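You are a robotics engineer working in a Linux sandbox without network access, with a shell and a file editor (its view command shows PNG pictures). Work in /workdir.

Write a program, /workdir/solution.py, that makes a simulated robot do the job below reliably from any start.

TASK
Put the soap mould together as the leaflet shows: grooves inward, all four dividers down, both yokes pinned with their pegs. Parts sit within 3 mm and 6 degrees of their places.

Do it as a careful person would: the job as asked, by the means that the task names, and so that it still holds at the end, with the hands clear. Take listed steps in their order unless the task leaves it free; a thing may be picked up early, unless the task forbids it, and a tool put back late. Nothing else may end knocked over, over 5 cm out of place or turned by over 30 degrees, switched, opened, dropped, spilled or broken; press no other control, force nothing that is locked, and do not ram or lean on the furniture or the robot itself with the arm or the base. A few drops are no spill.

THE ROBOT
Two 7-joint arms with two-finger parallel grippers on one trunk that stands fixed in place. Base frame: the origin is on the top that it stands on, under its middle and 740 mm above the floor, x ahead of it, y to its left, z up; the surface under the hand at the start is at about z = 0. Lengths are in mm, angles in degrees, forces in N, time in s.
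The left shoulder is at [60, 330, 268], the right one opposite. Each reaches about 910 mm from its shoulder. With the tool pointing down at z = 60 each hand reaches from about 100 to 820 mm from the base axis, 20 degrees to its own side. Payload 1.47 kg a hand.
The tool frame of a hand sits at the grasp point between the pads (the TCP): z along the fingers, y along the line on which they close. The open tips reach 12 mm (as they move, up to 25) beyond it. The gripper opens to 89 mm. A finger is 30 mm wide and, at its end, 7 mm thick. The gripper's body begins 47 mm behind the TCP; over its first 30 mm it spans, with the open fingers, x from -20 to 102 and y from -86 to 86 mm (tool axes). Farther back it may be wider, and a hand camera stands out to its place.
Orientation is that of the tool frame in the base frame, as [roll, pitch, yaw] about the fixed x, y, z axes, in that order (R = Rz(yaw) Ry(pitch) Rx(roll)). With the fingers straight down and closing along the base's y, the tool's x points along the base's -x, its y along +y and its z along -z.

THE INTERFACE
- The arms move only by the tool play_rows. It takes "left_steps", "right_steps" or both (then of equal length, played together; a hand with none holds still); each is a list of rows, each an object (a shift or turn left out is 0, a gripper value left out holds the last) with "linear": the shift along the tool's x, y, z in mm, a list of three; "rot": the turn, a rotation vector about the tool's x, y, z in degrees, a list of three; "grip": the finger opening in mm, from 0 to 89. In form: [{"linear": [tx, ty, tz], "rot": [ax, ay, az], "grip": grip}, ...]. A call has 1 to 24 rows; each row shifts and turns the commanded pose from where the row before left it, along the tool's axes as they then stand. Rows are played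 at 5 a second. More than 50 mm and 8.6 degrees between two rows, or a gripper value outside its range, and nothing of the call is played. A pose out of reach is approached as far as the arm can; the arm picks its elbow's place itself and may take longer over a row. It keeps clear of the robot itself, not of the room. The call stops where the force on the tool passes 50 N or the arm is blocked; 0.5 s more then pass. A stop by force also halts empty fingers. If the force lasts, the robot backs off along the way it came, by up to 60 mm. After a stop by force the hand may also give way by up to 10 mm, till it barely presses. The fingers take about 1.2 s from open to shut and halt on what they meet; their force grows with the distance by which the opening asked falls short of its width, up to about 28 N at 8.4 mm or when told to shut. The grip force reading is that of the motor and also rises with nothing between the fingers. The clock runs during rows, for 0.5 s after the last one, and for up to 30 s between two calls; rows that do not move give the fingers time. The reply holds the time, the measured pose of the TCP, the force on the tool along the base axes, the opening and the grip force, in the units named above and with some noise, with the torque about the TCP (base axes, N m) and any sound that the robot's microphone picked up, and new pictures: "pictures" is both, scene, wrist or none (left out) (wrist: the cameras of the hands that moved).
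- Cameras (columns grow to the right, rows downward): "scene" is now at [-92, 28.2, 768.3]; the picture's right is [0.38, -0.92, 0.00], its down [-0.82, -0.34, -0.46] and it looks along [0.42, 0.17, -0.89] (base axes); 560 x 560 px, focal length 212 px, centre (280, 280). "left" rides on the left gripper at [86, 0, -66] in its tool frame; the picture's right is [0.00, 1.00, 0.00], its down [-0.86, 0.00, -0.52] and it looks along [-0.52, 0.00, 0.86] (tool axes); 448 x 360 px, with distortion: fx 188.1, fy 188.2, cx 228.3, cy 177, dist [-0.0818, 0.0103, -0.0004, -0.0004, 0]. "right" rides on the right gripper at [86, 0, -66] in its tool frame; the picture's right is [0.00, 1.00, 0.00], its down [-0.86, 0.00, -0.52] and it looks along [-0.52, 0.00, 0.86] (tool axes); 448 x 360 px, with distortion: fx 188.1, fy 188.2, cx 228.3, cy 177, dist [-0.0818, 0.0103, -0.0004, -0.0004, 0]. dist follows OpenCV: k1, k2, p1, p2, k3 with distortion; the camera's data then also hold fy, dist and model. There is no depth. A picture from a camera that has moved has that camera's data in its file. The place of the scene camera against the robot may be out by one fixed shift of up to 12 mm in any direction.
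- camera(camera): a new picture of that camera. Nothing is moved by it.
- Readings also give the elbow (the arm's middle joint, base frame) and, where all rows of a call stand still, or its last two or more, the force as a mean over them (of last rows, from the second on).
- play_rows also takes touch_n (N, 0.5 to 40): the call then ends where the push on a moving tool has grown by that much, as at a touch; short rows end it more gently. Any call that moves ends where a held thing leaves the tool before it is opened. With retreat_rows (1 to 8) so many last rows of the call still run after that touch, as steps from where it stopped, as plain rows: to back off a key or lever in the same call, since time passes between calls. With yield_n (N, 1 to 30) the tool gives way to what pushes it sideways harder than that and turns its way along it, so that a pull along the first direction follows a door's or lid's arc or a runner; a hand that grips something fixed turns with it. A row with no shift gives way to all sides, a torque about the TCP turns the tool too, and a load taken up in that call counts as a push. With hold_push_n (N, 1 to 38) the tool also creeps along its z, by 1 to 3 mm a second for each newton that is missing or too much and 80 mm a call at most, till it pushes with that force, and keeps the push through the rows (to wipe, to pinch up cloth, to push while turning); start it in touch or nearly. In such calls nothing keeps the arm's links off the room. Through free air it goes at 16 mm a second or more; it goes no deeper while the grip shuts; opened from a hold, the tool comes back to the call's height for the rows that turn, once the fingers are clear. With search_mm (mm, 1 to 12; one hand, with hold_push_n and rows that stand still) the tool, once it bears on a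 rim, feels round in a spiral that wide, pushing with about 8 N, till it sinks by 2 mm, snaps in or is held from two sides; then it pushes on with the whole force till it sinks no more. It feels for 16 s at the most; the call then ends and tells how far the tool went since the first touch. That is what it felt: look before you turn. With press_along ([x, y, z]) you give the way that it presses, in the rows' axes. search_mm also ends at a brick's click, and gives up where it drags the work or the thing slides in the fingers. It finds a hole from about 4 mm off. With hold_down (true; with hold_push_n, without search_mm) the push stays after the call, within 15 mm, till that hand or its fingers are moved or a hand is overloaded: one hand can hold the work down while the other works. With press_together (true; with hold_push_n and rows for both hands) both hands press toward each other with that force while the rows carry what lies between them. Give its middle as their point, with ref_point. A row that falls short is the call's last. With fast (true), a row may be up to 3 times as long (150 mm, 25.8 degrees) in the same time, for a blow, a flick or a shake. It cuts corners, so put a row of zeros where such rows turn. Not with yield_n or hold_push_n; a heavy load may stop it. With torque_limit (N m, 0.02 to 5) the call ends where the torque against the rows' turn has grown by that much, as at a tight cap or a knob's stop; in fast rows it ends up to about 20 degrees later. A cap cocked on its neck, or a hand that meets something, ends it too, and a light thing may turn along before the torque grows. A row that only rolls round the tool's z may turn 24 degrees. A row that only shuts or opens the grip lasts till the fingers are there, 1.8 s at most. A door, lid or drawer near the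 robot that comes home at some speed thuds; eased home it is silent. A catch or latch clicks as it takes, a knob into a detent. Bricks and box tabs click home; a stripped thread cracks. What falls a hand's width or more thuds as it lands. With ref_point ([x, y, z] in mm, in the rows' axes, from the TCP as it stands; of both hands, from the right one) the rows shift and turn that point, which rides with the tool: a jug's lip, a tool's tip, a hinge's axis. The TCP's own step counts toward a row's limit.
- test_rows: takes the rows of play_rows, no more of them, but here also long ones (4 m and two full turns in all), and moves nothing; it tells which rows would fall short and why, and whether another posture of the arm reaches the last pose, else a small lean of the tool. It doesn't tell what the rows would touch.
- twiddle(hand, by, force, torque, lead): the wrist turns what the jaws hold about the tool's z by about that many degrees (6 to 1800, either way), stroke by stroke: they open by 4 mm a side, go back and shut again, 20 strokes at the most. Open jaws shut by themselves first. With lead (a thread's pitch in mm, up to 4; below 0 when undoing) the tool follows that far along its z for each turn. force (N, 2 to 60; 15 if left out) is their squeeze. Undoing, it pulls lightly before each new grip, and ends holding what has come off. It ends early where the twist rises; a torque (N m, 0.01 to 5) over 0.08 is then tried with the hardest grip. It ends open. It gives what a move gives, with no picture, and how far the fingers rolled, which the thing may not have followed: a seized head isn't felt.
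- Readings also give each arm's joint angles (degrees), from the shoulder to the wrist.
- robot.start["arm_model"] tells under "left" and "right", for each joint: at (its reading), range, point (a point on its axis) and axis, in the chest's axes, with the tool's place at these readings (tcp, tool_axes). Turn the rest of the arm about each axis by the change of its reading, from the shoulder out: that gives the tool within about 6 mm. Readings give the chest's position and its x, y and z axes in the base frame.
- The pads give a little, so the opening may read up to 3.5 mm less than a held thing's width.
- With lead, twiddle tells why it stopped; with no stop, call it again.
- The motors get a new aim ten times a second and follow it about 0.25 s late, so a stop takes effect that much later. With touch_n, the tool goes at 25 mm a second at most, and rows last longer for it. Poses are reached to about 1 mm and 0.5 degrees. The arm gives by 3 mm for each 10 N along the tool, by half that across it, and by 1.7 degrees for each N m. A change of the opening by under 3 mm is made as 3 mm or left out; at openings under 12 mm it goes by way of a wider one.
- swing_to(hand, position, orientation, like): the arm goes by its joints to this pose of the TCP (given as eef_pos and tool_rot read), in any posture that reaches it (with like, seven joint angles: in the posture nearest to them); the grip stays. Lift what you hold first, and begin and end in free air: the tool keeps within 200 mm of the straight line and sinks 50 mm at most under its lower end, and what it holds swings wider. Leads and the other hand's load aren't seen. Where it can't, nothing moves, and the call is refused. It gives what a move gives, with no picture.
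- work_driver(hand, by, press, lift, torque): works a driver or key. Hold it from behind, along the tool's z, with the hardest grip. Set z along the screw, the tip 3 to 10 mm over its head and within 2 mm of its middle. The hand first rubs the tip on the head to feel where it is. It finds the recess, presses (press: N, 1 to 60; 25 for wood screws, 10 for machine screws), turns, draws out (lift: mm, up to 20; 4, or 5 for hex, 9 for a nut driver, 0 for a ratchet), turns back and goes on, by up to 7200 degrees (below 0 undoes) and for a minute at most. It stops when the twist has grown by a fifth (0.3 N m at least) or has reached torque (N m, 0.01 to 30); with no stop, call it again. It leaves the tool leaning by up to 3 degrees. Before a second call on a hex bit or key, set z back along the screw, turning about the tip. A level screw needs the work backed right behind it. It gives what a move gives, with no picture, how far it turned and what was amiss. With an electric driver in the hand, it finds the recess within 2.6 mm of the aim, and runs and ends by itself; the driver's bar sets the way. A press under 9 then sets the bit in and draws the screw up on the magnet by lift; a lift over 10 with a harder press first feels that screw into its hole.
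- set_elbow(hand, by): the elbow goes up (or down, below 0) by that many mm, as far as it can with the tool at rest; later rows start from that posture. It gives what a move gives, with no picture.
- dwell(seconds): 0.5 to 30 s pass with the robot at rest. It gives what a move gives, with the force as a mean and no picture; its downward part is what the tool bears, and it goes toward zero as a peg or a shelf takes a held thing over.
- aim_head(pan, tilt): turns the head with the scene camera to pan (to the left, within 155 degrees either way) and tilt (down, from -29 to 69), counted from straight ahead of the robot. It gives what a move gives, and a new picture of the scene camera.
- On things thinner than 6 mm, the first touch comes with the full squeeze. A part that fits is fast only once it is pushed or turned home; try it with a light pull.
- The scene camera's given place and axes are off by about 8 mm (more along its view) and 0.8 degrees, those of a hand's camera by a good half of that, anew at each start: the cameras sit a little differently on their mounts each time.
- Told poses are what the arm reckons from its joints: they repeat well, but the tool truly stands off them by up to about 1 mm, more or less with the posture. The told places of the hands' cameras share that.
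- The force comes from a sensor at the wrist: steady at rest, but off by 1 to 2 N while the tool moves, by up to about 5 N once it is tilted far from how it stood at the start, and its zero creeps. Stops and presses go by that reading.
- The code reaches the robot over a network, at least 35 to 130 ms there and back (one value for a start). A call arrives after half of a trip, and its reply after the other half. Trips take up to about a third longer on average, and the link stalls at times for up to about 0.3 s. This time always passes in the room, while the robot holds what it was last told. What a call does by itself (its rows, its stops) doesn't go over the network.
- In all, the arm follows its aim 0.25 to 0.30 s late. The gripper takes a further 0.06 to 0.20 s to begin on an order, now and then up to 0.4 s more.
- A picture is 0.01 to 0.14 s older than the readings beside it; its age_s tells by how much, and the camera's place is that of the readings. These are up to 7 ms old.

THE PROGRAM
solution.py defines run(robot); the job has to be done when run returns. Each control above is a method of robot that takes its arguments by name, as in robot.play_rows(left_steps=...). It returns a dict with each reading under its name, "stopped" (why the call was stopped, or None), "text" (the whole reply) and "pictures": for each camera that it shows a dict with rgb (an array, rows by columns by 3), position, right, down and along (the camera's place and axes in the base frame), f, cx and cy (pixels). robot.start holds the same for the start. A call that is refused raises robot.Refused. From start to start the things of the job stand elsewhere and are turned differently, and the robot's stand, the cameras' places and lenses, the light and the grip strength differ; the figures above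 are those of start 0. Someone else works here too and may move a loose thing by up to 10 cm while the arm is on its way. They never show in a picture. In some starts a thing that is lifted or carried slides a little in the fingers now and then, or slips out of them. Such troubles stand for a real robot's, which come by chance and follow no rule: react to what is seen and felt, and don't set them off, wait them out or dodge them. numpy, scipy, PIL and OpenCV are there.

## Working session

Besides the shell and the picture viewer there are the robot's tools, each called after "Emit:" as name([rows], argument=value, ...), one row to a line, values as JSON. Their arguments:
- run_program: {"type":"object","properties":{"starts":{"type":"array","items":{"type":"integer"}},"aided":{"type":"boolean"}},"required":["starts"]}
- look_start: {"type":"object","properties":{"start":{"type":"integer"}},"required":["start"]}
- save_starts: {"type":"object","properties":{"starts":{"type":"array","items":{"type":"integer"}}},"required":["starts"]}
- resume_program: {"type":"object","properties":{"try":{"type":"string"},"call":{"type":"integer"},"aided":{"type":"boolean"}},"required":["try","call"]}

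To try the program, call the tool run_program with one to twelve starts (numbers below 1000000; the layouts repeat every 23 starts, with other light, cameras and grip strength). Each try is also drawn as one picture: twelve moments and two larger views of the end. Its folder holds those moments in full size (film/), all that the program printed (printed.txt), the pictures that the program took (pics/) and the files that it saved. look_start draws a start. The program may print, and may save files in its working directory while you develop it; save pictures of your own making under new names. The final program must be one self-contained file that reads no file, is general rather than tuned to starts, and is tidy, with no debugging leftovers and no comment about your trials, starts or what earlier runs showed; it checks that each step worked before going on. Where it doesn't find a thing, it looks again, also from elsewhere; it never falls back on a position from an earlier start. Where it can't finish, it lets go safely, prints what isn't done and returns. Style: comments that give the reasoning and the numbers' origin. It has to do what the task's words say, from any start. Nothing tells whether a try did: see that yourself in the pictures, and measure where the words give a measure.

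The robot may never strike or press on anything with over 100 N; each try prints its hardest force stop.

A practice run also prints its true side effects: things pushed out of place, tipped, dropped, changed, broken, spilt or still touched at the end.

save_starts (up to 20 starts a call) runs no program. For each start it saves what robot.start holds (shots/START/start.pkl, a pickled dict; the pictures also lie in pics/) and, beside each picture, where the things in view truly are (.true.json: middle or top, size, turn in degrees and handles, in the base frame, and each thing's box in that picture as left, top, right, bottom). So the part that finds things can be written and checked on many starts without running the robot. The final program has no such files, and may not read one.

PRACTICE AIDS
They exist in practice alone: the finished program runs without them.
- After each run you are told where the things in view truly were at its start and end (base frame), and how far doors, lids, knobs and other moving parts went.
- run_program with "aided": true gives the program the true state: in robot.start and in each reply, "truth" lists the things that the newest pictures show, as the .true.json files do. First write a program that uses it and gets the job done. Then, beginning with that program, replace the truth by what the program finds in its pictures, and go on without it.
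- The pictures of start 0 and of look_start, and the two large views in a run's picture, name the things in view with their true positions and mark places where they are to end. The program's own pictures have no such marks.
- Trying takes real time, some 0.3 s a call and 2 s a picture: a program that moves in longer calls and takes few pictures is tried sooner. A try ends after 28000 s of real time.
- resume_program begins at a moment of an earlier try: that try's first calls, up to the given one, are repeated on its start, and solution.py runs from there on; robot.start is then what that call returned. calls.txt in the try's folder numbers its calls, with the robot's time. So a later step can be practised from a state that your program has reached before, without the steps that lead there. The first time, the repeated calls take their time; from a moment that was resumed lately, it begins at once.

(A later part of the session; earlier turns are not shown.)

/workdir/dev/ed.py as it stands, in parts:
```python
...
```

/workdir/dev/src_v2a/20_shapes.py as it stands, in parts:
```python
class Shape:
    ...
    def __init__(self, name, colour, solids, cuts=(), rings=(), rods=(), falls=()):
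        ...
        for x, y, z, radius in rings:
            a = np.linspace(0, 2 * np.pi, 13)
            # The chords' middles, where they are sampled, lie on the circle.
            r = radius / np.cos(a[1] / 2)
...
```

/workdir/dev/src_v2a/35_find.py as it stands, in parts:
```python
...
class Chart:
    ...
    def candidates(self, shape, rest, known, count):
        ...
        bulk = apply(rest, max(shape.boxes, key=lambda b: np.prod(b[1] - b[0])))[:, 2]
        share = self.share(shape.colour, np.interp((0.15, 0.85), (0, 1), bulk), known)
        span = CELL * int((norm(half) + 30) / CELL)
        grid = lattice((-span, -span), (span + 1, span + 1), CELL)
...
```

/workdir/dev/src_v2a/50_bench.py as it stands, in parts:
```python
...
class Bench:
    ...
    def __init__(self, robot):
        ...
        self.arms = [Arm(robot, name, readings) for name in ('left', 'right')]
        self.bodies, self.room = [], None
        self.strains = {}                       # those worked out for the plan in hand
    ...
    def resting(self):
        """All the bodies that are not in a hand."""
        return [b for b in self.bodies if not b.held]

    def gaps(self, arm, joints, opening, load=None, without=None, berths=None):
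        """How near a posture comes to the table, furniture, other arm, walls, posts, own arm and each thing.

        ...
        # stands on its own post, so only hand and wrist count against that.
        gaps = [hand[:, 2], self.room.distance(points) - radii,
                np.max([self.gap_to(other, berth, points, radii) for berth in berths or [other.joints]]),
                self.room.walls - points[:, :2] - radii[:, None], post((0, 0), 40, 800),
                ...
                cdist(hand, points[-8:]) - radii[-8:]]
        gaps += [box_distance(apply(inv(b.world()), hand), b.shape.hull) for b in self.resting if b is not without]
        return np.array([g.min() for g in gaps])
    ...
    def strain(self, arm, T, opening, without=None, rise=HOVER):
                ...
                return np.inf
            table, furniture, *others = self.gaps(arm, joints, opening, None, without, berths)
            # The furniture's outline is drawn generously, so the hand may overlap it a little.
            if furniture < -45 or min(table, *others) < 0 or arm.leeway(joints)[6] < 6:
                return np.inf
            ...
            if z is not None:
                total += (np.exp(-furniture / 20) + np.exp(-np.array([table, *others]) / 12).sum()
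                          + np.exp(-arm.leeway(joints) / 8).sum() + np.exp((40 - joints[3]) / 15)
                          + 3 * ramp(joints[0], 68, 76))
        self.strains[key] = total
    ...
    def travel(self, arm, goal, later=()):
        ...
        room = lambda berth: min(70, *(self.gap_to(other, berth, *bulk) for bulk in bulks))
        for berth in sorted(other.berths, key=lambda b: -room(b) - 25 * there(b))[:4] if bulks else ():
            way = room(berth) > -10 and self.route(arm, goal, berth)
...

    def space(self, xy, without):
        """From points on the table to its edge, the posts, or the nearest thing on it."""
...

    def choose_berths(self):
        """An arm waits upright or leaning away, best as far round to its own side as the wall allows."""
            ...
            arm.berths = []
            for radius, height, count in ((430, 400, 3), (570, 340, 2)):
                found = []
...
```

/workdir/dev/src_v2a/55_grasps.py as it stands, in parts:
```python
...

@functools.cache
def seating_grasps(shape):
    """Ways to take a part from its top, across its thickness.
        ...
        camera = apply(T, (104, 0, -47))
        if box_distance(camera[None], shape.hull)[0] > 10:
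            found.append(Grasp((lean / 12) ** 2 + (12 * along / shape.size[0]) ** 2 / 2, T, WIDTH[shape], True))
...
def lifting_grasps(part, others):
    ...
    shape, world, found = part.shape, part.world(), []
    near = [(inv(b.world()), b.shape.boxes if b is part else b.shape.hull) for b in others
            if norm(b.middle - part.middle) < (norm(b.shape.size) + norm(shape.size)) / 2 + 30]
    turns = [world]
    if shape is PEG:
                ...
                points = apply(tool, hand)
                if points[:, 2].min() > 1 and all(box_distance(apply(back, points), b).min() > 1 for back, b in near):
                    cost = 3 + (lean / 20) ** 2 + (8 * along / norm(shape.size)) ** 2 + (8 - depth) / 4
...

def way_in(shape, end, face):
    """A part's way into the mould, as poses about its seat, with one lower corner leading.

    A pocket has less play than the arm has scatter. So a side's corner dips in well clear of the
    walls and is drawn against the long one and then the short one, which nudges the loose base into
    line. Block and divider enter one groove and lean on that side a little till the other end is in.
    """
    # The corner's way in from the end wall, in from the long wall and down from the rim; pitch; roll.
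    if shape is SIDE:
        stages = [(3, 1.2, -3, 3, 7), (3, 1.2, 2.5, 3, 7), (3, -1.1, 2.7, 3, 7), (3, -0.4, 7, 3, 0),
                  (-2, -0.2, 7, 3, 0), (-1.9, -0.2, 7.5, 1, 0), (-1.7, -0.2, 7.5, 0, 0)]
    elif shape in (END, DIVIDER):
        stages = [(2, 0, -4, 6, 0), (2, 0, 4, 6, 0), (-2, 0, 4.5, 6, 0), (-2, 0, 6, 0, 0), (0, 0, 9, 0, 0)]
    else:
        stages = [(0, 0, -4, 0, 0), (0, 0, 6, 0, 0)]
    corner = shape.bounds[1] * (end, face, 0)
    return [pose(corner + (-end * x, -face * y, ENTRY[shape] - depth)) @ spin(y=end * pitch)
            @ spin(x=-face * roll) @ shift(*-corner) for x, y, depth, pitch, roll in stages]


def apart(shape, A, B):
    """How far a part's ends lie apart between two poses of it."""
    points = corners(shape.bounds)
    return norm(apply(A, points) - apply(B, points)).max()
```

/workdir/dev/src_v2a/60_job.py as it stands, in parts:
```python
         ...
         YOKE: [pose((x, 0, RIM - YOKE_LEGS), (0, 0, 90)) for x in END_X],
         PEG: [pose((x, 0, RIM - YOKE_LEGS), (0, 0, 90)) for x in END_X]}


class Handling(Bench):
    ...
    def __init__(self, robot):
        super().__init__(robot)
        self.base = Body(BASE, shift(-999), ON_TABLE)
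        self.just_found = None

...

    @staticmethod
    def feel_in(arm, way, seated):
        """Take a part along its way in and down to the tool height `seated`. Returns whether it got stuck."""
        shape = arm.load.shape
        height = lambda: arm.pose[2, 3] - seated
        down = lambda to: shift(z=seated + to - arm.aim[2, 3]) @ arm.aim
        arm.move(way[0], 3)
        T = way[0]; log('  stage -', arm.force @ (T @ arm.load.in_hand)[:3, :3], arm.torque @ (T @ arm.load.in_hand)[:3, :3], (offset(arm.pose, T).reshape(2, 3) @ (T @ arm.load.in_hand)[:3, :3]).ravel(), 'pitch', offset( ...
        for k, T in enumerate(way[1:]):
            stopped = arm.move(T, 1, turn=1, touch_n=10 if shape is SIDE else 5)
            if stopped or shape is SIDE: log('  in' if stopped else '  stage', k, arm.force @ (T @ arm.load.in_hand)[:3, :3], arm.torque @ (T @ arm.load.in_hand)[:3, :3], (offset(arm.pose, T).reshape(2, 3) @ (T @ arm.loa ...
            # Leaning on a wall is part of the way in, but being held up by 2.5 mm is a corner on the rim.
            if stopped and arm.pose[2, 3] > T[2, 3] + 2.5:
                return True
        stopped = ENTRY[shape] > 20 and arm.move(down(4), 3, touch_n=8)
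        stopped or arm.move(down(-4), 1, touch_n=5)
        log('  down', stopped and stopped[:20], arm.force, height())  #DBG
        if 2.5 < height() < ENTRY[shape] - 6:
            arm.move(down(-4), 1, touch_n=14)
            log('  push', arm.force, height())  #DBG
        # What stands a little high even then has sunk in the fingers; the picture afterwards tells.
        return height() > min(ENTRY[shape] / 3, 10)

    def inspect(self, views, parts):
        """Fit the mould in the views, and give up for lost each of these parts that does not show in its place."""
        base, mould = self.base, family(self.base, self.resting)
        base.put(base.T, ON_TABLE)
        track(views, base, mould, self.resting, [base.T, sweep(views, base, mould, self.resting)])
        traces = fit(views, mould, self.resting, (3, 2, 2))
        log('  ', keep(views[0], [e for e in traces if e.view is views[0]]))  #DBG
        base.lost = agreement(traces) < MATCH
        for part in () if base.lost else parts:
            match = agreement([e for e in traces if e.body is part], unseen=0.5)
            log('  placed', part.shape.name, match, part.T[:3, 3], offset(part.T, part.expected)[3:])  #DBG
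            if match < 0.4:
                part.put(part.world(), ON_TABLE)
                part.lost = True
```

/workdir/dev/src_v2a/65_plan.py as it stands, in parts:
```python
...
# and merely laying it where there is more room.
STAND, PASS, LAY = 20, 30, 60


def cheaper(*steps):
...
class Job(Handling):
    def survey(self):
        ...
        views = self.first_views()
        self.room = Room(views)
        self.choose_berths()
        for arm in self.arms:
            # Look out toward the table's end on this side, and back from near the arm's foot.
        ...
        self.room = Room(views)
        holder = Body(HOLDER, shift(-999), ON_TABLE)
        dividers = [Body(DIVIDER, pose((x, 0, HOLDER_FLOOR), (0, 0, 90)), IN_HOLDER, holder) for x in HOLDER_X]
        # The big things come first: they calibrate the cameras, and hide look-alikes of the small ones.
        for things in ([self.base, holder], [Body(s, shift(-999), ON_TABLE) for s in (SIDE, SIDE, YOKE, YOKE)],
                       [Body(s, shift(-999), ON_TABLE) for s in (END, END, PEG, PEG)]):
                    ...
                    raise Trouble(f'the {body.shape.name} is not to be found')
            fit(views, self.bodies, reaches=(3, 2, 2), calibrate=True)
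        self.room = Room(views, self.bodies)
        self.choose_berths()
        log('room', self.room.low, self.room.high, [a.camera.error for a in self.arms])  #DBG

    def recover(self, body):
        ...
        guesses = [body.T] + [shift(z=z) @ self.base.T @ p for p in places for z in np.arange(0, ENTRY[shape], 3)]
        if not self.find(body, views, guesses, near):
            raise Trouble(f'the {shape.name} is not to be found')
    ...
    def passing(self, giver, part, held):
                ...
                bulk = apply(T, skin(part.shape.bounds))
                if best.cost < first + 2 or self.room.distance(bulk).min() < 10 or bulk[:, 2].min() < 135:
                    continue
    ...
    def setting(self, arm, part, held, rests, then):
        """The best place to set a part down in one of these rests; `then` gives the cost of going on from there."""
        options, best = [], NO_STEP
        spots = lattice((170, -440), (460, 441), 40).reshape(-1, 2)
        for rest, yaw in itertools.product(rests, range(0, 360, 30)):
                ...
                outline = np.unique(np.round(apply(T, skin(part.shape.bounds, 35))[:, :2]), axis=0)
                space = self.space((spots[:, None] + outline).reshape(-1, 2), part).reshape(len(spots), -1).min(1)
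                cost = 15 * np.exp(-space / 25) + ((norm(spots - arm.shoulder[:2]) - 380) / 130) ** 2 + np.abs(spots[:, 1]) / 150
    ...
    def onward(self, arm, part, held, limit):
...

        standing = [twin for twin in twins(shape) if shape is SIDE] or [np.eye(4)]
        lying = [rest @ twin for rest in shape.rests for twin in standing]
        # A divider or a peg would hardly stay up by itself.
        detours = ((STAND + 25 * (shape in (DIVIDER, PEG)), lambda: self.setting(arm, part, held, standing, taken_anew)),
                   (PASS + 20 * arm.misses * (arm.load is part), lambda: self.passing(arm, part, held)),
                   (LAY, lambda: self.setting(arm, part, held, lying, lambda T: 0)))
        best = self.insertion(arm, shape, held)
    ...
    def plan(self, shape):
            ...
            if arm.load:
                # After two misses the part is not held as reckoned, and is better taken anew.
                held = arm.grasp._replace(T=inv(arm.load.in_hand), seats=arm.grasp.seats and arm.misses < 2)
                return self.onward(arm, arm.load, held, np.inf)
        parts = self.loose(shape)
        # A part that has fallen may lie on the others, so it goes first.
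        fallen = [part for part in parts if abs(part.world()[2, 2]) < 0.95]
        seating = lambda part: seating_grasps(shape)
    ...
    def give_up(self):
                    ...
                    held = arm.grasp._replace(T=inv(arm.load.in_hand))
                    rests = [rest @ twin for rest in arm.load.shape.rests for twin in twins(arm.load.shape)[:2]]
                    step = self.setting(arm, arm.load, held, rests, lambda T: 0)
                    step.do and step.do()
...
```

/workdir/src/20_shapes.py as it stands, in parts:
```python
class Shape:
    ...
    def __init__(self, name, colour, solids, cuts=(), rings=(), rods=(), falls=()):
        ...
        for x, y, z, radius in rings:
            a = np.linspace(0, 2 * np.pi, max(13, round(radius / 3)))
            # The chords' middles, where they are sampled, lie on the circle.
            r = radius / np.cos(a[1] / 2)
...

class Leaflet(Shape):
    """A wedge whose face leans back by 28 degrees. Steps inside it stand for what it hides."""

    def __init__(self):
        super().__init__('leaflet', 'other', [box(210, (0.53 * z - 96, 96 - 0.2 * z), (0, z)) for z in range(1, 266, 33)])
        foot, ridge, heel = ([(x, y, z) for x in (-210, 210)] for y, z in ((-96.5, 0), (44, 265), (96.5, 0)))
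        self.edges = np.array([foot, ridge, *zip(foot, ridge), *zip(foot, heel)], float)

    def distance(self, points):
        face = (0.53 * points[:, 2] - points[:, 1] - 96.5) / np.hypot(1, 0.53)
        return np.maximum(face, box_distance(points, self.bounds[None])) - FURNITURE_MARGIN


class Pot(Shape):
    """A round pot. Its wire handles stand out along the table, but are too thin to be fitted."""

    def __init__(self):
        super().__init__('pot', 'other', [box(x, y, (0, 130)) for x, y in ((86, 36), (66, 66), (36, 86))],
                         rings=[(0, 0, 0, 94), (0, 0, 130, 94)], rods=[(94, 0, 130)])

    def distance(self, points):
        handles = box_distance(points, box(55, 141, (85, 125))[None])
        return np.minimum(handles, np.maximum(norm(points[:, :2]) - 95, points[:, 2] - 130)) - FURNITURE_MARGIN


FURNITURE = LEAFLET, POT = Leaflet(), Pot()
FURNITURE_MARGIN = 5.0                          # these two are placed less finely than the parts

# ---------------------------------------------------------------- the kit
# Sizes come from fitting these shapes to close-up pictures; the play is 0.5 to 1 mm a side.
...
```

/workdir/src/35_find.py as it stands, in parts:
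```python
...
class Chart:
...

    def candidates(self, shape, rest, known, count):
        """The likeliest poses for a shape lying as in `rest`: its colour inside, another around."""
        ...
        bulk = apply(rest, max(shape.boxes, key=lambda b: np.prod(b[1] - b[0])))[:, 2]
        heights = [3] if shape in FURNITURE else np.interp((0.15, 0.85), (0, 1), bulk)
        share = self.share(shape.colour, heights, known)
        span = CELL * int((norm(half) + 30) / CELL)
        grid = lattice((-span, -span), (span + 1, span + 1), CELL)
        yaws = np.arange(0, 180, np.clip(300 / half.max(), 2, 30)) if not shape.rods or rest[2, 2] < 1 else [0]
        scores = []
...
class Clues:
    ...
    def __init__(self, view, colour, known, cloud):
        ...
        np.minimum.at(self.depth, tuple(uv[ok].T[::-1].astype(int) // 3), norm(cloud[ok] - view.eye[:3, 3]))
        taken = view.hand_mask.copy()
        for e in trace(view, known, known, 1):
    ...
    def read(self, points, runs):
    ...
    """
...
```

View /workdir/dev/a.png

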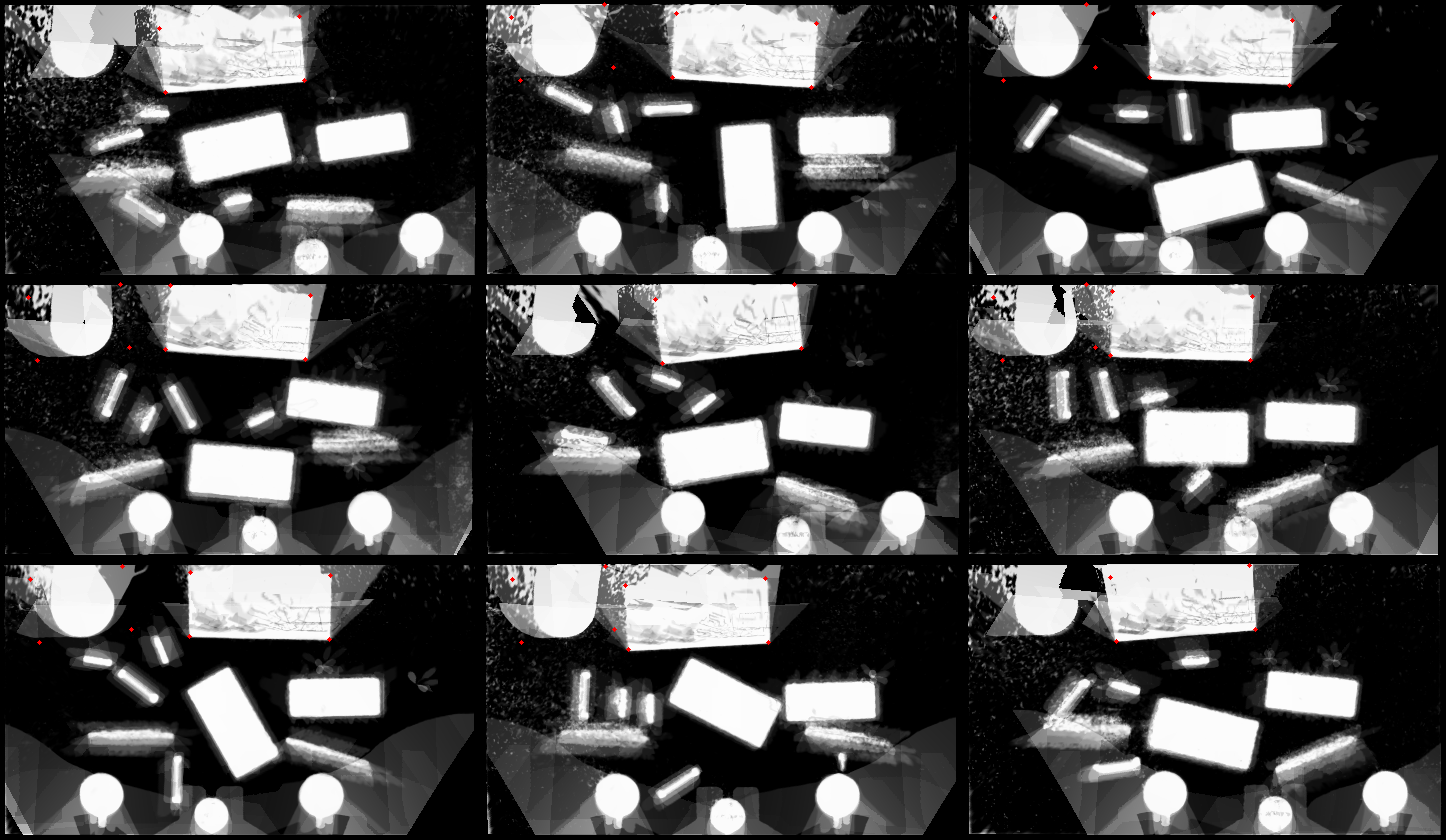

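```bash
cd /workdir && python - <<'E'
exec(open('dev/ed.py').read())
sub('35_find.py','''        heights = [3] if shape in FURNITURE else np.interp((0.15, 0.85), (0, 1), bulk)
        share = self.share(shape.colour, heights, known)
''','''        share = self.share(shape.colour, np.interp((0.15, 0.85), (0, 1), bulk), known)
''')
sub('35_find.py',' if not shape.rods or rest[2, 2] < 1 else [0]','')
sub('20_shapes.py','''            a = np.linspace(0, 2 * np.pi, max(13, round(radius / 3)))
''','''            a = np.linspace(0, 2 * np.pi, 13)
''')
cut('20_shapes.py','class Leaflet','# ---------------------------------------------------------------- the kit','''class Leaflet(Shape):
    """A wedge whose face leans back by 28 degrees. Steps inside it stand for what it hides."""
    yaws = range(-30, 31)                       # it faces the robot

    def __init__(self):
        super().__init__('leaflet', 'other', [box((0.53 * z - 96, 96 - 0.2 * z), 210, (0, z)) for z in range(1, 266, 33)])

    def distance(self, points):
        face = (0.53 * points[:, 2] - points[:, 0] - 96.5) / np.hypot(1, 0.53)
        return np.maximum(face, box_distance(points, self.bounds[None]))


class Pot(Shape):
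    """A round pot with two wire handles that stand out along the table."""
    yaws = (0,)

    def __init__(self):
        super().__init__('pot', 'other', [box(x, y, (0, 130)) for x, y in ((87, 37), (67, 67), (37, 87))])

    def distance(self, points):
        handles = box_distance(points, box(55, 141, (85, 125))[None])
        return np.minimum(handles, np.maximum(norm(points[:, :2]) - 95, points[:, 2] - 130))


FURNITURE = Leaflet(), Pot()

''')
sub('35_find.py','''    def candidates(self, shape, rest, known, count):''','''    def footing(self, shape, known):
        """Where the leaflet or the pot stands at the back of the table. Only the front half of its foot shows."""
        share, best = self.share(shape.colour, [3], known), (-np.inf, None)
        grid = at_height(lattice((-270, -270), (271, 271), CELL), 3)
        for yaw in shape.yaws:
            beyond = shape.distance(apply(spin(z=-yaw), grid).reshape(-1, 3)).reshape(grid.shape[:2])
            inside, around = ((grid[..., 0] < -20) * band for band in (ramp(beyond, 1.5, -1.5), ramp(np.abs(beyond - 9), 9, 6)))
            kernel = (inside / inside.sum() - around / around.sum()).astype(np.float32)
            score = cv2.filter2D(share, -1, kernel, borderType=cv2.BORDER_CONSTANT) * (self.xy[..., 0] > 520)
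            cell = np.unravel_index(score.argmax(), score.shape)
            best = max(best, (score[cell], pose((*self.xy[cell], 0), (0, 0, yaw))), key=lambda b: b[0])
        log('footing', shape.name, float(best[0]), best[1][:2, 3], yaw_of(best[1]))  #DBG
        return best[1]

    def candidates(self, shape, rest, known, count):''')
E
cat > dev/t_fur.py <<'E'
exec(open("t_9.py").read().split("if __name__")[0])
from lay import things
def log(*a): global M; M=a[2]
def one(run):
    V=views_of(run);out=run[4:]+' '
    if len(V)<12 or V[8].hand!='left': return out+'skip'
    for h in('left','right'):
        v=[v for v in V[8:12] if v.hand==h]
        if v: v[0].camera.error=v[0].err
    T={t['name']:t for v in V[:12] for t in (v.truth or [])};T.update({t['name']:t for t in things(int(run.split('start')[1])%23)})
    t0=time.time()
    for n in (8,12):
        room=Room(V[:n]);ch=Chart(V[:n],room);B=[]
        for s,name in zip(FURNITURE,('leaflet','soap pot')):
            b=Body(s,ch.footing(s,B),ON_TABLE);B.append(b);t=T.get(name) or {'centre':[630,room.high[1]-246]}
            out+=' | %.2f %s'%(M,np.r_[b.T[:2,3]-t['centre'][:2],[wrap(yaw_of(b.T)-90-t.get('yaw',0))]*(name=='leaflet')].round().astype(int))
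    return out+' %.0fs'%(time.time()-t0)
if __name__=='__main__':
  from multiprocessing import Pool
  cv2.setNumThreads(0)
  print('\n'.join(Pool(2).map(one,sys.argv[1:],1)))
E
cd dev; OMP_NUM_THREADS=1 python t_fur.py $(cd ../runs; ls -d 023* 022* 018* 021_start21) | grep -v skip
```

```text
start0  | 0.74 [-4  4  0] | 0.59 [-8  0] | 0.73 [-4  1  0] | 0.68 [-5  0] 2s
start10  | 0.79 [-3 -1  0] | 0.69 [-8 -3] | 0.78 [-3 -1  0] | 0.70 [-5 -6] 2s
start14  | 0.75 [-3 -3  0] | 0.60 [-5 15] | 0.74 [-3 -3  0] | 0.84 [-5 -3] 2s
start15  | 0.74 [-4  1 -1] | 0.62 [-8  4] | 0.70 [-4  1  0] | 0.72 [-8  4] 2s
start2  | 0.75 [-3 -1  0] | 0.59 [-5 -1] | 0.73 [-3 -1  0] | 0.65 [-8  2] 2s
start9  | 0.79 [-4  2  0] | 0.72 [-8 -3] | 0.77 [-4  2  0] | 0.72 [-11  -3] 2s
start21  | 0.72 [-3  2  0] | 0.60 [-8  3] | 0.70 [-3  2  0] | 0.73 [-8  3] 2s
start3  | 0.76 [-6 -4  0] | 0.60 [-11   1] | 0.76 [-6 -1  0] | 0.69 [-5 -2] 2s
start6  | 0.75 [-3  0  0] | 0.59 [-11  -1] | 0.73 [-6  0 -1] | 0.64 [-8 -4] 2s
start0  | 0.74 [-4  1  0] | 0.59 [-8  0] | 0.72 [-4  1  0] | 0.66 [-5  0] 2s
start1  | 0.75 [-2 -2  0] | 0.59 [-8 -8] | 0.72 [-5 -2  0] | 0.60 [-8 -2] 2s
start10  | 0.79 [-3 -1  0] | 0.69 [-8 -6] | 0.79 [-3 -1  0] | 0.69 [-5 -6] 2s
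start11  | 0.78 [-2  2  0] | 0.62 [-5 -2] | 0.78 [-5 -1 -1] | 0.71 [-5 -2] 2s
start13  | 0.77 [-5  0  0] | 0.57 [-14  21] | 0.77 [-5  0  0] | 0.73 [-8  6] 2s
start16  | 0.70 [-4 -2  0] | 0.62 [-11  15] | 0.71 [-4 -2  0] | 0.79 [-5  3] 2s
start18  | 0.72 [-5  3  0] | 0.59 [-11  -3] | 0.70 [-5  3  0] | 0.69 [-8 -6] 2s
start19  | 0.78 [-5  1  1] | 0.70 [-11  -3] | 0.78 [-5  1  1] | 0.74 [-11  -3] 2s
start20  | 0.76 [-6  0  0] | 0.62 [-8  5] | 0.76 [-6  0  0] | 0.70 [-8  5] 2s
start22  | 0.75 [-7 -6  0] | 0.62 [-11   0] | 0.75 [-7 -6  0] | 0.72 [-8 -3] 2s
start7  | 0.75 [-4 -3 -1] | 0.60 [-5  1] | 0.73 [-4 -3 -1] | 0.71 [-5  1] 2s
start9  | 0.79 [-4  2  0] | 0.72 [-8 -3] | 0.78 [-4  2  0] | 0.72 [-11  -3] 2s
```

```bash
cd /workdir && python - <<'E'
exec(open('dev/ed.py').read())
sub('20_shapes.py','''        return np.maximum(face, box_distance(points, self.bounds[None]))
''','''        return np.maximum(face, box_distance(points, self.bounds[None])) - FURNITURE_MARGIN
''')
sub('20_shapes.py','''np.maximum(norm(points[:, :2]) - 95, points[:, 2] - 130))
''','''np.maximum(norm(points[:, :2]) - 95, points[:, 2] - 130)) - FURNITURE_MARGIN
''')
sub('20_shapes.py','''FURNITURE = Leaflet(), Pot()
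''','''FURNITURE = Leaflet(), Pot()
FURNITURE_MARGIN = 4.0                          # these two are placed less finely than the parts
''')
# clues
sub('35_find.py','''        taken = view.hand_mask.copy()
        for e in trace(view, known, known, 1):''','''        # The leaflet shows look-alikes of all the parts.
        self.mask = np.max([view.hand_mask] + [view.outline(b.T, b.shape.boxes, 3) for b in known if b.shape in FURNITURE], 0)
        taken = self.mask.copy()
        for e in trace(view, known, known, 1):''')
sub('35_find.py','(view.hand_mask[v, u] == 0)','(self.mask[v, u] == 0)')
sub('35_find.py','''skin(piece, 2.5)) for b in known for piece in b.shape.boxes])''','''skin(piece, 2.5))
                            for b in known if b.shape not in FURNITURE for piece in b.shape.boxes])''')
# bench
sub('50_bench.py','self.bodies, self.room = [], None','self.bodies, self.furniture, self.room = [], [], None')
sub('50_bench.py','''        """All the bodies that are not in a hand."""
        return [b for b in self.bodies if not b.held]''','''        """All the things that are not in a hand."""
        return [b for b in self.furniture + self.bodies if not b.held]''')
sub('50_bench.py','comes to the table, furniture, other arm,','comes to the table, other arm,')
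sub('50_bench.py','''        gaps = [hand[:, 2], self.room.distance(points) - radii,
                np.max(''','''        gaps = [hand[:, 2], np.max(''')
sub('50_bench.py','''        gaps += [box_distance(apply(inv(b.world()), hand), b.shape.hull) for b in self.resting if b is not without]''',
'''        gaps += [b.distance(points) - radii for b in self.resting if b is not without]''')
sub('50_bench.py','''            table, furniture, *others = self.gaps(arm, joints, opening, None, without, berths)
            # The furniture's outline is drawn generously, so the hand may overlap it a little.
            if furniture < -45 or min(table, *others) < 0 or arm.leeway(joints)[6] < 6:''','''            gaps = self.gaps(arm, joints, opening, None, without, berths)
            if gaps.min() < 0 or arm.leeway(joints)[6] < 6:''')
sub('50_bench.py','''                total += (np.exp(-furniture / 20) + np.exp(-np.array([table, *others]) / 12).sum()
                          + np.exp(-arm.leeway(joints) / 8).sum() + np.exp((40 - joints[3]) / 15)
                          + 3 * ramp(joints[0], 68, 76))''','''                total += (np.exp(-gaps / 12).sum() + np.exp(-arm.leeway(joints) / 8).sum()
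                          + np.exp((40 - joints[3]) / 15) + 3 * ramp(joints[0], 68, 76))''')
sub('50_bench.py','''        for berth in sorted(other.berths, key=lambda b: -room(b) - 25 * there(b))[:4] if bulks else ():''',
'''        # An arm that holds a part had better wait over the bare table.
        exposed = lambda berth: bool(other.load) and self.space(other.chain(berth)[0][None, :2, 3], self.furniture)[0] < 60
        for berth in sorted(other.berths, key=lambda b: 50 * exposed(b) - room(b) - 25 * there(b))[:4] if bulks else ():''')
cut('50_bench.py','    def space(self, xy, without):','    def choose_berths','''    def space(self, xy, things):
        """From points on the table to its edge, the posts, or the nearest of these things."""
        gaps = [np.minimum(xy - self.room.low, self.room.high - xy).min(1), norm(xy) - 80]
        gaps += [norm(xy - arm.shoulder[:2]) - 120 for arm in self.arms]
        return np.min(gaps + [b.distance(at_height(xy, 5)) for b in things], 0)

    def map_room(self, views):
        self.room, self.furniture = Room(views), []
        for shape in FURNITURE:
            self.furniture.append(Body(shape, Chart(views, self.room).footing(shape, self.resting), ON_TABLE))
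        self.choose_berths()

''')
sub('50_bench.py','(430, 400, 3)','(430, 400, 4)')
sub('55_grasps.py','''    near = [(inv(b.world()), b.shape.boxes if b is part else b.shape.hull) for b in others
            if norm(b.middle - part.middle) < (norm(b.shape.size) + norm(shape.size)) / 2 + 30]
''','''    near = [b.distance for b in others if b is not part and b.distance(part.middle[None])[0] < norm(shape.size) / 2 + 60]
    near += [lambda points: box_distance(apply(inv(world), points), shape.boxes)]
''')
sub('55_grasps.py','all(box_distance(apply(back, points), b).min() > 1 for back, b in near)','all(distance(points).min() > 1 for distance in near)')
sub('55_grasps.py','box_distance(camera[None], shape.hull)[0]','shape.distance(camera[None])[0]')
sub('65_plan.py','''        self.room = Room(views)
        self.choose_berths()
        for arm''','''        self.map_room(views)
        for arm''')
sub('65_plan.py','''        self.room = Room(views)
        holder''','''        self.map_room(views)
        holder''')
sub('65_plan.py','''            fit(views, self.bodies, reaches=(3, 2, 2), calibrate=True)
        self.room = Room(views, self.bodies)
        self.choose_berths()
''','''            fit(views, self.bodies, self.furniture, (3, 2, 2), calibrate=True)
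        self.map_room(views)
''')
sub('65_plan.py','''                if best.cost < first + 2 or self.room.distance(bulk).min() < 10 or bulk[:, 2].min() < 135:''',
'''                if best.cost < first + 2 or bulk[:, 2].min() < 135 or any(b.distance(bulk).min() < 25 for b in self.furniture):''')
sub('65_plan.py','''        options, best = [], NO_STEP
        spots =''','''        options, best, things = [], NO_STEP, [b for b in self.resting if b is not part and b.parent is None]
        spots =''')
sub('65_plan.py','reshape(-1, 2), part).reshape','reshape(-1, 2), things).reshape')
sub('65_plan.py','''        standing = [twin for twin in twins(shape) if shape is SIDE] or [np.eye(4)]
        lying = [rest @ twin for rest in shape.rests for twin in standing]
''','''        standing = twins(shape)[:2 if shape is SIDE else 1]
''')
sub('65_plan.py','self.setting(arm, part, held, lying, lambda T: 0)))','self.setting(arm, part, held, all_rests(shape), lambda T: 0)))')
sub('65_plan.py','''                    rests = [rest @ twin for rest in arm.load.shape.rests for twin in twins(arm.load.shape)[:2]]
                    step = self.setting(arm, arm.load, held, rests, lambda T: 0)''','''                    step = self.setting(arm, arm.load, held, all_rests(arm.load.shape), lambda T: 0)''')
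sub('55_grasps.py','''@functools.cache
def seating_grasps''','''def all_rests(shape):
    return [rest @ twin for rest in shape.rests for twin in twins(shape)[::6 if shape is PEG else 1]]


@functools.cache
def seating_grasps''')
E
cat dev/plan.py; bash dev/sm.sh 023 60 | grep -E "==|TROUBLE" | sed 's/@[0-9.]* //' | uniq -c | cut -c1-80 | paste -sd' ' | sed 's/  */ /g; s/TROUBLE the//g; s/ 1 == 023_/\n/g'
```

```text
exec(open("env.py").read())
class R: pass
def setup(d):
    s=int(d.split('start')[1]);r=R();r.start=pickle.load(open(f'../shots/{s}/start.pkl','rb'))
    V,tr,cams=survey_of(d)
    for h in cams: first_calibration([v for v in V if v.hand==h])
    j=Job(r);j.bodies=true_bodies(tr);j.base=[b for b in j.bodies if b.shape is BASE][0]
    j.room=Room(V,j.bodies);j.choose_berths()
    for a in j.arms: put(a,a.chain(a.berths[0])[0])
    return s,j
def put(arm,T,joints=None):
    arm.aim=T;q=arm.posture(T,joints);arm.readings[arm.name+'_joint angles']=joints if q is None else q
    arm.readings[arm.name+'_eef_pos']=T[:3,3];arm.readings[arm.name+'_tool_rot']=Rotation.from_matrix(T[:3,:3]).as_euler('xyz',True)
def go(arm,way,goal=None): put(arm,arm.chain(way[-1])[0] if goal is None else goal,way[-1])
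Arm.go=go
def hold(arm,part,g):
    part.put(np.eye(4),SAGGING,inv(g.T));arm.load=part;arm.grasp=g;arm.misses=0;arm.readings[arm.name+'_gripper_width']=g.width
def simulate(j,out,shapes=STEPS):
    for sh in shapes:
        for _ in range(14):
            if not j.loose(sh): break
            t=time.time();st=j.plan(sh);t=time.time()-t
            if not st.do:
                out.append('NO-%s %s'%(sh.name,[b.middle.round() for b in j.loose(sh) if not b.held]));j.bodies=[b for b in j.bodies if b not in j.loose(sh)]
                for a in j.arms: a.load=None
                break
            n=st.do.func.__name__;a=st.do.args;arm=st.arm
            if st.cost>8 or t>5: out.append('%s:%s%s %.0f(%.0fs)'%(sh.name[:3],arm.name[0],n[:4],st.cost,t))
            try:
                if n=='take':
                    j.travel(arm,above(st.goal,HOVER),[st.goal,*a[3]]);hold(arm,a[1],a[2])
                    if not a[2].seats: out[-1]+='w%.0f'%a[2].width
                elif n=='insert':
                    j.travel(arm,shift(z=100)@st.goal,[st.goal]);put(arm,shift(z=50)@st.goal,arm.joints);arm.unload().put(a[1],IN_MOULD[sh],j.base)
                elif n=='put_down':
                    j.travel(arm,shift(z=HOVER)@st.goal,[st.goal]);put(arm,shift(z=50)@st.goal,arm.joints);arm.unload().put(a[1],ON_TABLE);out[-1]+='up%.0f'%a[1][2,2]
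                else:
                    j.travel(arm,st.goal);tk=j.other(arm);G=a[2]@a[1].T;way=j.route(tk,G@shift(z=-140),arm.joints)
                    if not way: raise Trouble('taker')
                    tk.go(way,G);hold(tk,arm.load,a[1]);arm.load=None;put(arm,st.goal@shift(z=-140),arm.joints)
            except Trouble as e: out.append('!'+str(e));arm.grudges.append(st.goal)
def one(d):
    s,j=setup(d);out=[];t=time.time();simulate(j,out)
    print(s,' '.join(out),'%.0fs'%(time.time()-t),flush=True)
log=lambda *a:None
from multiprocessing import Pool
cv2.setNumThreads(0)
DIRS=sorted(glob.glob('../runs/00[78]_start*'))
if __name__=='__main__': Pool(2).map(one,DIRS,1)

start0 365 621.6 s
start1 509 927.4 s 5  grooved side did not go down 3  mould does not show where it was 1  divider has slipped out of the fingers 1  divider does not show where it was 1  divider does not stand as it did 1  divider does not show where it was
start10 377 658.6 s 1  grooved side did not go down
start11 392 674.4 s
start13 373 657.5 s
start16 607 1098.0 s 1  grooved side does not stand as it did 1  grooved side did not go down 1  mould does not show where it was 1  divider did not go down 1  mould does not show where it was 1  divider did not go down 3  mould does not show where it was 1  peg did not go down
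start18 358 613.0 s
start19 1135 1965.2 s 1  end block has slipped out of the fingers 1  end block did not go down 2  mould does not show where it was 1  divider did not go down 4  mould does not show where it was 15  fingers did not get hold of the divider 1  left arm was stopped on its way: stopped 4  left arm was stopped on its way: it fell 10  fingers did not get hold of the divider
start20 170 331.5 s 1  grooved side did not go down 1  end block has slipped out of the fingers 1  end block was not handed over: its hole i
start22 384 671.2 s 1  peg did not go down
start7 367 651.5 s
start9 458 804.8 s 1  grooved side did not go down 1  end block has slipped out of the fingers 2  end block did not go down 1  left arm was stopped on its way: it fell 
```

```bash
cd /workdir; for r in 023_start22 023_start16; do bash dev/lg.sh $r | grep -B9 -A12 "peg did not go" | grep -v "^ k0" | cut -c1-150; done; bash dev/lg.sh 023_start9 | grep -B8 "end block did not go" | grep -v "^ k0"| cut -c1-150;  bash dev/lg.sh 023_start9 | grep -B4 -A3 "it fell" | cut -c1-200
```

```text
@610.3
plan peg 1.81 ('right', 'insert', [192.98, 154.41, 121.86]), [-0.26, 0.02, -0.97]), -4.554683875232856)) 1s
 regard 0.43 [-0.03 -0.08 0.37 -0.1 0.01 0. ]
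 base 0.90 [0.21 -0.57 -0.03]
 regard 0.50 [-0.05 -0.14 0.33 -0.05 0. 0.01]
 base 0.69 [0.01 -0.23 0.04]
 in 0 [0. 0.1 0.6] [0.38 0.44 5.62 -0.01 -0.22 -0.3 ]
TROUBLE the peg did not go down
@625.1
plan peg 4.70 ('right', 'insert', [192.4 , 151.79, 121.64]), [-0.17, 0.2 , -0.97]), -49.5958397821758)) 1s
 regard 0.37 [0.03 0.17 0.8 -0.08 0.01 -0. ]
 base 0.89 [-0.07 0.07 -0.03]
 regard 0.39 [0.04 0.18 0.66 -0.12 0.01 0. ]
 base 0.65 [-0.14 -0.08 0.01]
 down None [-0.3 -0.1 0.4] 0.32
 placed peg 0.83 [-104.81 -0.24 61. ] [0.15 -0.25 -0. ]
@643.3
@1054.6
plan peg 2.94 ('left', 'insert', [200.45, 314.56, 123.18]), [-0.22, 0.13, -0.97]), -35.03712708366862)) 0s
 regard 0.31 [-0.02 -0.05 0.08 -0.03 -0.01 -0.01]
 base 0.66 [0.35 -0.62 0.46]
 regard 0.34 [-0.04 0.03 -0.04 0.01 -0.01 -0. ]
 base 0.54 [-0.75 -0.18 -0.26]
 in 0 [-0.5 0.7 -1.1] [0.44 1.83 4.08 0.27 -0.18 -0.12]
TROUBLE the peg did not go down
@1067.4
plan peg 5.56 ('left', 'insert', [200.34, 317.08, 123.37]), [-0.16, -0.22, -0.96]), 55.22651548823915)) 0s
 regard 0.30 [-0.02 -0. -0.09 0. -0.01 -0. ]
 base 0.63 [0.71 0.25 0.15]
 regard 0.36 [-0.28 0.23 -0.2 0.01 -0.03 0. ]
 base 0.60 [-0.43 -0.31 -0.16]
 down None [-0.6 -1.4 0. ] 1.80
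 placed peg 0.83 [-106.23 -0.18 61.03] [-0.15 -0.34 -0. ]
@1087.3
plan end block 1.03 ('right', 'insert', [210.32, -152.82, 76.35]), [0., -0., -1.]), -63.83944110217886)) 0s
 regard 0.45 [0.34 -0.24 0.54 0.32 0.19 -0.18]
 base 0.83 [-1.02 1.67 0.02]
 regard 0.50 [0.42 -0.23 0.82 0.31 0.23 -0.18]
 base 0.59 [0.28 0.01 -0.02]
 in 2 [0. 0.2 -0.1] [1.2 -2.74 3.17 2.65 1.45 -0.01]
TROUBLE the end block did not go down
--
plan end block 1.10 ('right', 'insert', [209.17, -152.48, 75.54]), [0. , 0.01, -1. ]), 116.34769535469587)) 0s
 regard 0.43 [0.11 -0.53 -0.8 0.09 0.12 -0.43]
 base 0.80 [-0.49 -1.15 0.07]
 regard 0.43 [0.33 -0.52 0.72 -0.16 0.13 -0.49]
 base 0.54 [0.94 1.39 -0.05]
 in 0 [0.2 0.3 -0.3] [0.02 0.23 3. -0.1 -0.12 0.06]
TROUBLE the end block did not go down
 placed yoke 0.99 [104.25 -1.04 61.34] [0.05 0.04 0.17]
@640.9
plan yoke 13.27 ('left', 'take', [22.89, 165.85, 45.23]), [0.23, 0.12, -0.97]), -151.495937231796)) 1s
REFUSED left [142.9 -37. 3.5 75. 151.8 -66.3 7.4] [139.23 -57.26 -0.02 166.62 2.74 66.78 88.01] it found no way there; nothing moved
TROUBLE the left arm was stopped on its way: it fell short of its aim
@658.2
plan yoke 14.33 ('left', 'take', [22.89, 165.85, 45.23]), [0.23, 0.12, -0.97]), 28.504062768203998)) 1s
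check yoke 0.97 [-0.06 -0.86 0.01 0. -0. -0.03]
```

```bash
cd /workdir && python - <<'E'
exec(open('dev/ed.py').read())
cut('55_grasps.py','def way_in','def apart','''def way_in(shape, end, face):
    """A part's way into the mould, as poses about its seat, with one lower corner leading.

    Pockets and grooves have no more play than the arm has scatter. So a side's corner dips in well
    clear of the walls and is drawn against the long one and then the short one, which nudges the
    loose base into line. A block or divider feels to and fro for the groove at one end, leans on
    that side a little, and feels for the groove at its other end.
    """
    # The corner's way in from the end wall, in from the long wall and down from the rim; pitch, roll, yaw.
    if shape is SIDE:
        stages = [(5, 3, -3, 3, 12, 0), (5, 3, 2.5, 3, 12, 0), (5, -2.5, 2.7, 3, 12, 0), (5, -2, 7, 3, 0, 0),
                  (-3, -1.5, 7, 3, 0, 0), (-4, -1.5, 7.5, 1, 0, 0), (-4, -1.5, 7.5, 0, 0, 0)]
    elif shape in (END, DIVIDER):
        stages = [(2, 0, -4, 6, 0, 0), (2, 0, 1.5, 6, 0, 0), (2, 2, 1.7, 6, 0, 0), (2, -2, 1.9, 6, 0, 0),
                  (2, 0, 2.1, 6, 0, 0), (1, 0, 5, 6, 0, 0), (-2, 0, 5.5, 6, 0, 0), (-2, 0, 5.5, 2.8, 0, 0),
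                  (-2, 0, 5.5, 2.6, 0, 1.7), (-2, 0, 5.5, 2.4, 0, -1.7), (-2, 0, 5.5, 2.2, 0, 0),
                  (-2, 0, 7, 0, 0, 0), (0, 0, 10, 0, 0, 0)]
    else:
        stages = [(0, 0, -4, 0, 0, 0), (0, 0, 6, 0, 0, 0)]
    corner = shape.bounds[1] * (end, face, 0)
    return [pose(corner + (-end * x, -face * y, ENTRY[shape] - depth), (0, 0, yaw)) @ spin(y=end * pitch)
            @ spin(x=-face * roll) @ shift(*-corner) for x, y, depth, pitch, roll, yaw in stages]


''')
cut('60_job.py','''    @staticmethod
    def feel_in''',None,'''    @staticmethod
    def feel_in(arm, way, seated):
        """Take a part along its way in and down to the tool height `seated`. Returns whether it got stuck."""
        shape = arm.load.shape
        height = lambda: arm.pose[2, 3] - seated
        down = lambda to: shift(z=seated + to - arm.aim[2, 3]) @ arm.aim
        arm.move(way[0], 3)
        for k, T in enumerate(way[1:]):
            stopped = arm.move(T, 1, turn=1, touch_n=10 if shape is SIDE else 5)
            if stopped or VERBOSE: log('  in' if stopped else '  stage', k, arm.force @ (T @ arm.load.in_hand)[:3, :3], arm.torque @ (T @ arm.load.in_hand)[:3, :3], (offset(arm.pose, T).reshape(2, 3) @ (T @ arm.load.in_hand)[:3, :3]).ravel())  #DBG
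            # Leaning on a wall is part of the way in, but being held up by 2.5 mm is a corner on the rim.
            if stopped and arm.pose[2, 3] > T[2, 3] + 2.5 and shape is not PEG:
                return True
        for _ in range(3 if shape is PEG else 1):
            stopped = height() > 10 and arm.move(down(4), 3, touch_n=6)
            stopped or arm.move(down(-4), 1, touch_n=5)
            log('  down', stopped and stopped[:20], arm.force, height())  #DBG
            # The holes in yoke and block are not bevelled; a peg that bears on either rim feels round for it.
            if shape is not PEG or height() < 10:
                break
            arm.play([arm.aim] * 2, hold_push_n=8, search_mm=3, press_along=(-arm.aim[2, :3]).tolist())
            arm.aim = arm.pose
            log('  searched', arm.readings['text'][:200], arm.force, height())  #DBG
        # What stands only a little high has sunk in the fingers; the picture afterwards tells.
        return height() > min(ENTRY[shape] / 3, 6)

    def stance(self, views, part):
        """How far a part stands above its seat, at its higher end; with the pose that fits it best."""
        seat, sigma, half = part.expected, part.sigma, part.shape.bounds[1, 0]
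        # A side may be caught on the rim with either end or both; the others wedge on their way down.
        rim = ENTRY[SIDE]
        lifts = [(0, rim), (rim, 0), (rim, rim)] if part.shape is SIDE else [(h, h) for h in (4, 8, 12)]
        starts = [part.T] + [seat @ pose((0, 0, (a + b) / 2), (0, np.degrees((a - b) / half / 2), 0)) for a, b in lifts]
        loose = Body(part.shape, seat, (0.7, 0.5, 4, 0.3, np.degrees(4 / max(half, 60)), 0.3), self.base)
        track(views, loose, [loose], [b for b in self.resting if b is not part], starts)
        return apply(inv(seat) @ loose.T, [(-half, 0, 0), (half, 0, 0)])[:, 2].max(), loose.world()

    def inspect(self, views, parts):
        """Fit the mould in the views, and give up for lost each of these parts that does not show in its place."""
        base, mould = self.base, family(self.base, self.resting)
        base.put(base.T, ON_TABLE)
        track(views, base, mould, self.resting, [base.T, sweep(views, base, mould, self.resting)])
        traces = fit(views, mould, self.resting, (3, 2, 2))
        log('  ', keep(views[0], [e for e in traces if e.view is views[0]]))  #DBG
        base.lost = agreement(traces) < MATCH
        for part in () if base.lost else parts:
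            match = agreement([e for e in traces if e.body is part], unseen=0.5)
            height, T = self.stance(views, part)
            log('  placed', part.shape.name, match, part.T[:3, 3], offset(part.T, part.expected)[3:], 'height', height)  #DBG
            # Seated parts come out up to 1.5 mm high for a side and 4 mm for the others; caught ones 8 and more.
            if match < 0.4 or height > 5:
                part.put(T, ON_TABLE)
                part.lost = True
''')
sub('70_debug.py','KEPT = []  #DBG','KEPT = []; VERBOSE = False  #DBG')
sub('65_plan.py','''                # After two misses the part is not held as reckoned, and is better taken anew.
                held = arm.grasp._replace(T=inv(arm.load.in_hand), seats=arm.grasp.seats and arm.misses < 2)''',
'''                # A miss may have turned the part in the fingers, so it is taken anew;
                # but what would hardly stay up by itself gets a second try first.
                tries = 2 if shape in TIPPY else 1
                held = arm.grasp._replace(T=inv(arm.load.in_hand), seats=arm.grasp.seats and arm.misses < tries)''')
sub('65_plan.py','''        # A divider or a peg would hardly stay up by itself.
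        detours = ((STAND + 25 * (shape in (DIVIDER, PEG)),''','''        detours = ((STAND + 25 * (shape in TIPPY),''')
sub('65_plan.py','''STAND, PASS, LAY = 20, 30, 60
''','''STAND, PASS, LAY = 20, 30, 60
TIPPY = DIVIDER, PEG                            # these would hardly stay up by themselves
''')
sub('65_plan.py','''        # A part that has fallen may lie on the others, so it goes first.
        fallen = [part for part in parts if abs(part.world()[2, 2]) < 0.95]''','''        # A part that has fallen, or is caught in the mould, may be in the way of the others, so it goes first.
        fallen = [part for part in parts if abs(part.world()[2, 2]) < 0.95 or self.base.distance(part.middle[None])[0] < 60
                  and apply(part.world(), corners(part.shape.bounds))[:, 2].min() > 5]''')
sub('65_plan.py','''        if not self.find(body, views, guesses, near):''','''        # A divider that slips as it is drawn out drops back into its slot.
        if shape is DIVIDER:
            slots = [self.holder.T @ slot for slot in SLOTS]
            guesses += [T for T in slots if norm(T[:2, 3] - near) < 30]
        if not self.find(body, views, guesses, near):''')
sub('65_plan.py','''        holder = Body(HOLDER, shift(-999), ON_TABLE)
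        dividers = [Body(DIVIDER, pose((x, 0, HOLDER_FLOOR), (0, 0, 90)), IN_HOLDER, holder) for x in HOLDER_X]
''','''        dividers = [Body(DIVIDER, slot, IN_HOLDER, self.holder) for slot in SLOTS]
''')
sub('65_plan.py','[self.base, holder]','[self.base, self.holder]')
sub('60_job.py','''        self.base = Body(BASE, shift(-999), ON_TABLE)
''','''        self.base, self.holder = (Body(shape, shift(-999), ON_TABLE) for shape in (BASE, HOLDER))
''')
sub('60_job.py','''         PEG: [pose((x, 0, RIM - YOKE_LEGS), (0, 0, 90)) for x in END_X]}
''','''         PEG: [pose((x, 0, RIM - YOKE_LEGS), (0, 0, 90)) for x in END_X]}
SLOTS = [pose((x, 0, HOLDER_FLOOR), (0, 0, 90)) for x in HOLDER_X]
''')
E
grep -n "def recover" -A22 src/65_plan.py; cat dev/lint.py; cat dev/tru.py
```

```text
40:    def recover(self, body):
41-        """Look for a lost thing from all sides."""
42-        shape, near, views = body.shape, body.middle[:2], []
43-        for _ in range(4):
44-            views += self.look_at(near, views, CLOSE_HEIGHT)
45-        # A part may also be in its place, or stuck at any height in it.
46-        places = [p for p in self.vacant(shape) if norm((self.base.T @ p)[:2, 3] - near) < 30]
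47-        guesses = [body.T] + [shift(z=z) @ self.base.T @ p for p in places for z in np.arange(0, ENTRY[shape], 3)]
48-        # A divider that slips as it is drawn out drops back into its slot.
49-        if shape is DIVIDER:
50-            slots = [self.holder.T @ slot for slot in SLOTS]
51-            guesses += [T for T in slots if norm(T[:2, 3] - near) < 30]
52-        if not self.find(body, views, guesses, near):
53-            raise Trouble(f'the {shape.name} is not to be found')
54-        self.just_found = body
55-        for place, twin in itertools.product(places, twins(shape)):
56-            if body.parent is None and apart(shape, self.base.T @ place @ twin, body.T) < 3.5:
57-                body.put(place, IN_MOULD[shape], self.base)
58-
59-    def insertion(self, arm, shape, grasp):
60-        best = NO_STEP
61-        for place, twin in itertools.product(self.vacant(shape), twins(shape)) if grasp.seats else ():
62-            goal = self.base.T @ place @ twin @ grasp.T
import ast,builtins,symtable,numpy as np,cv2,itertools,functools,contextlib,pickle,time,io
from scipy import ndimage
from scipy.spatial.transform import Rotation
src=open('/workdir/solution.py').read();tree=ast.parse(src)
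defined=set()
for n in ast.walk(tree):
    if isinstance(n,(ast.FunctionDef,ast.ClassDef)): defined.add(n.name)
    if isinstance(n,ast.Attribute) and isinstance(n.ctx,ast.Store): defined.add(n.attr)
    if isinstance(n,ast.ClassDef):
        for m in ast.walk(n):
            if isinstance(m,ast.Name) and isinstance(m.ctx,ast.Store) and m.id.isupper(): defined.add(m.id)
ok=set('play_rows swing_to camera dwell test_rows Refused start __dict__ set_elbow cost width seats goal do arm _replace at func'.split())
for o in(np,np.linalg,np.random,np.random.Generator,np.ndarray,cv2,list,dict,str,set,Rotation,ndimage,itertools,functools,contextlib,pickle,pickle.Pickler,pickle.Unpickler,time,io.TextIOWrapper): ok|=set(dir(o))
bad={(n.attr,n.lineno) for n in ast.walk(tree) if isinstance(n,ast.Attribute) and n.attr not in defined|ok}
top=symtable.symtable(src,'s','exec');G={s.get_name() for s in top.get_symbols() if s.is_assigned() or s.is_imported() or s.is_namespace()}|set(dir(builtins))
used=set()
def walk(t):
    for s in t.get_symbols():
        if s.is_referenced(): used.add(s.get_name())
        if s.is_global() and s.is_referenced() and s.get_name() not in G: bad.add((s.get_name(),t.get_name()))
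    for c in t.get_children(): walk(c)
walk(top)
# calls with the wrong number of arguments
fn={}
for n in ast.walk(tree):
    if isinstance(n,ast.FunctionDef): fn.setdefault(n.name,[]).append(n)
for n in ast.walk(tree):
    if isinstance(n,ast.Call) and not any(isinstance(a,ast.Starred) for a in n.args):
        name=getattr(n.func,'attr',getattr(n.func,'id',None))
        if name in fn and name not in dir(np)+dir(list)+['__init__','dump','load','over','seat','norm','apply']:
            def fits(f):
                a=[x.arg for x in f.args.args if x.arg!='self'];need=a[:len(a)-len(f.args.defaults)]
                kw={k.arg for k in n.keywords}
                return (len(n.args)<=len(a) or f.args.vararg) and all(x in kw for x in need[len(n.args):]) and (f.args.kwarg or kw<=set(a))
            if not any(map(fits,fn[name])): bad.add(('args of '+name,n.lineno))
attrs={n.attr for n in ast.walk(tree) if isinstance(n,ast.Attribute) and isinstance(n.ctx,ast.Load)}
print('BAD',bad) if bad else print('lint ok')
print('unused:',sorted((defined|G-set(dir(builtins)))-used-attrs-{'run','__init__','persistent_id','persistent_load'}))
import sys,pickle
L=pickle.load(open('/workdir/runs/%s/looks.pkl'%sys.argv[1],'rb'));t0,t1=map(float,sys.argv[2:4]);seen=[]
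for p,h,o,e,hue,tr,tm in L:
    new=[(x['name'].split()[-1],x['centre'],x['yaw'],x['tilt'],x['foot_top_z']) for x in tr or []]
    new=[n for n in new if n not in seen];seen+=new
    if t0<=tm<=t1 and new: print('%.0f'%tm,h[0],' | '.join('%s %d,%d,%d y%d t%d z%d'%(n,*c,y,t,f[0]) for n,c,y,t,f in new))
```

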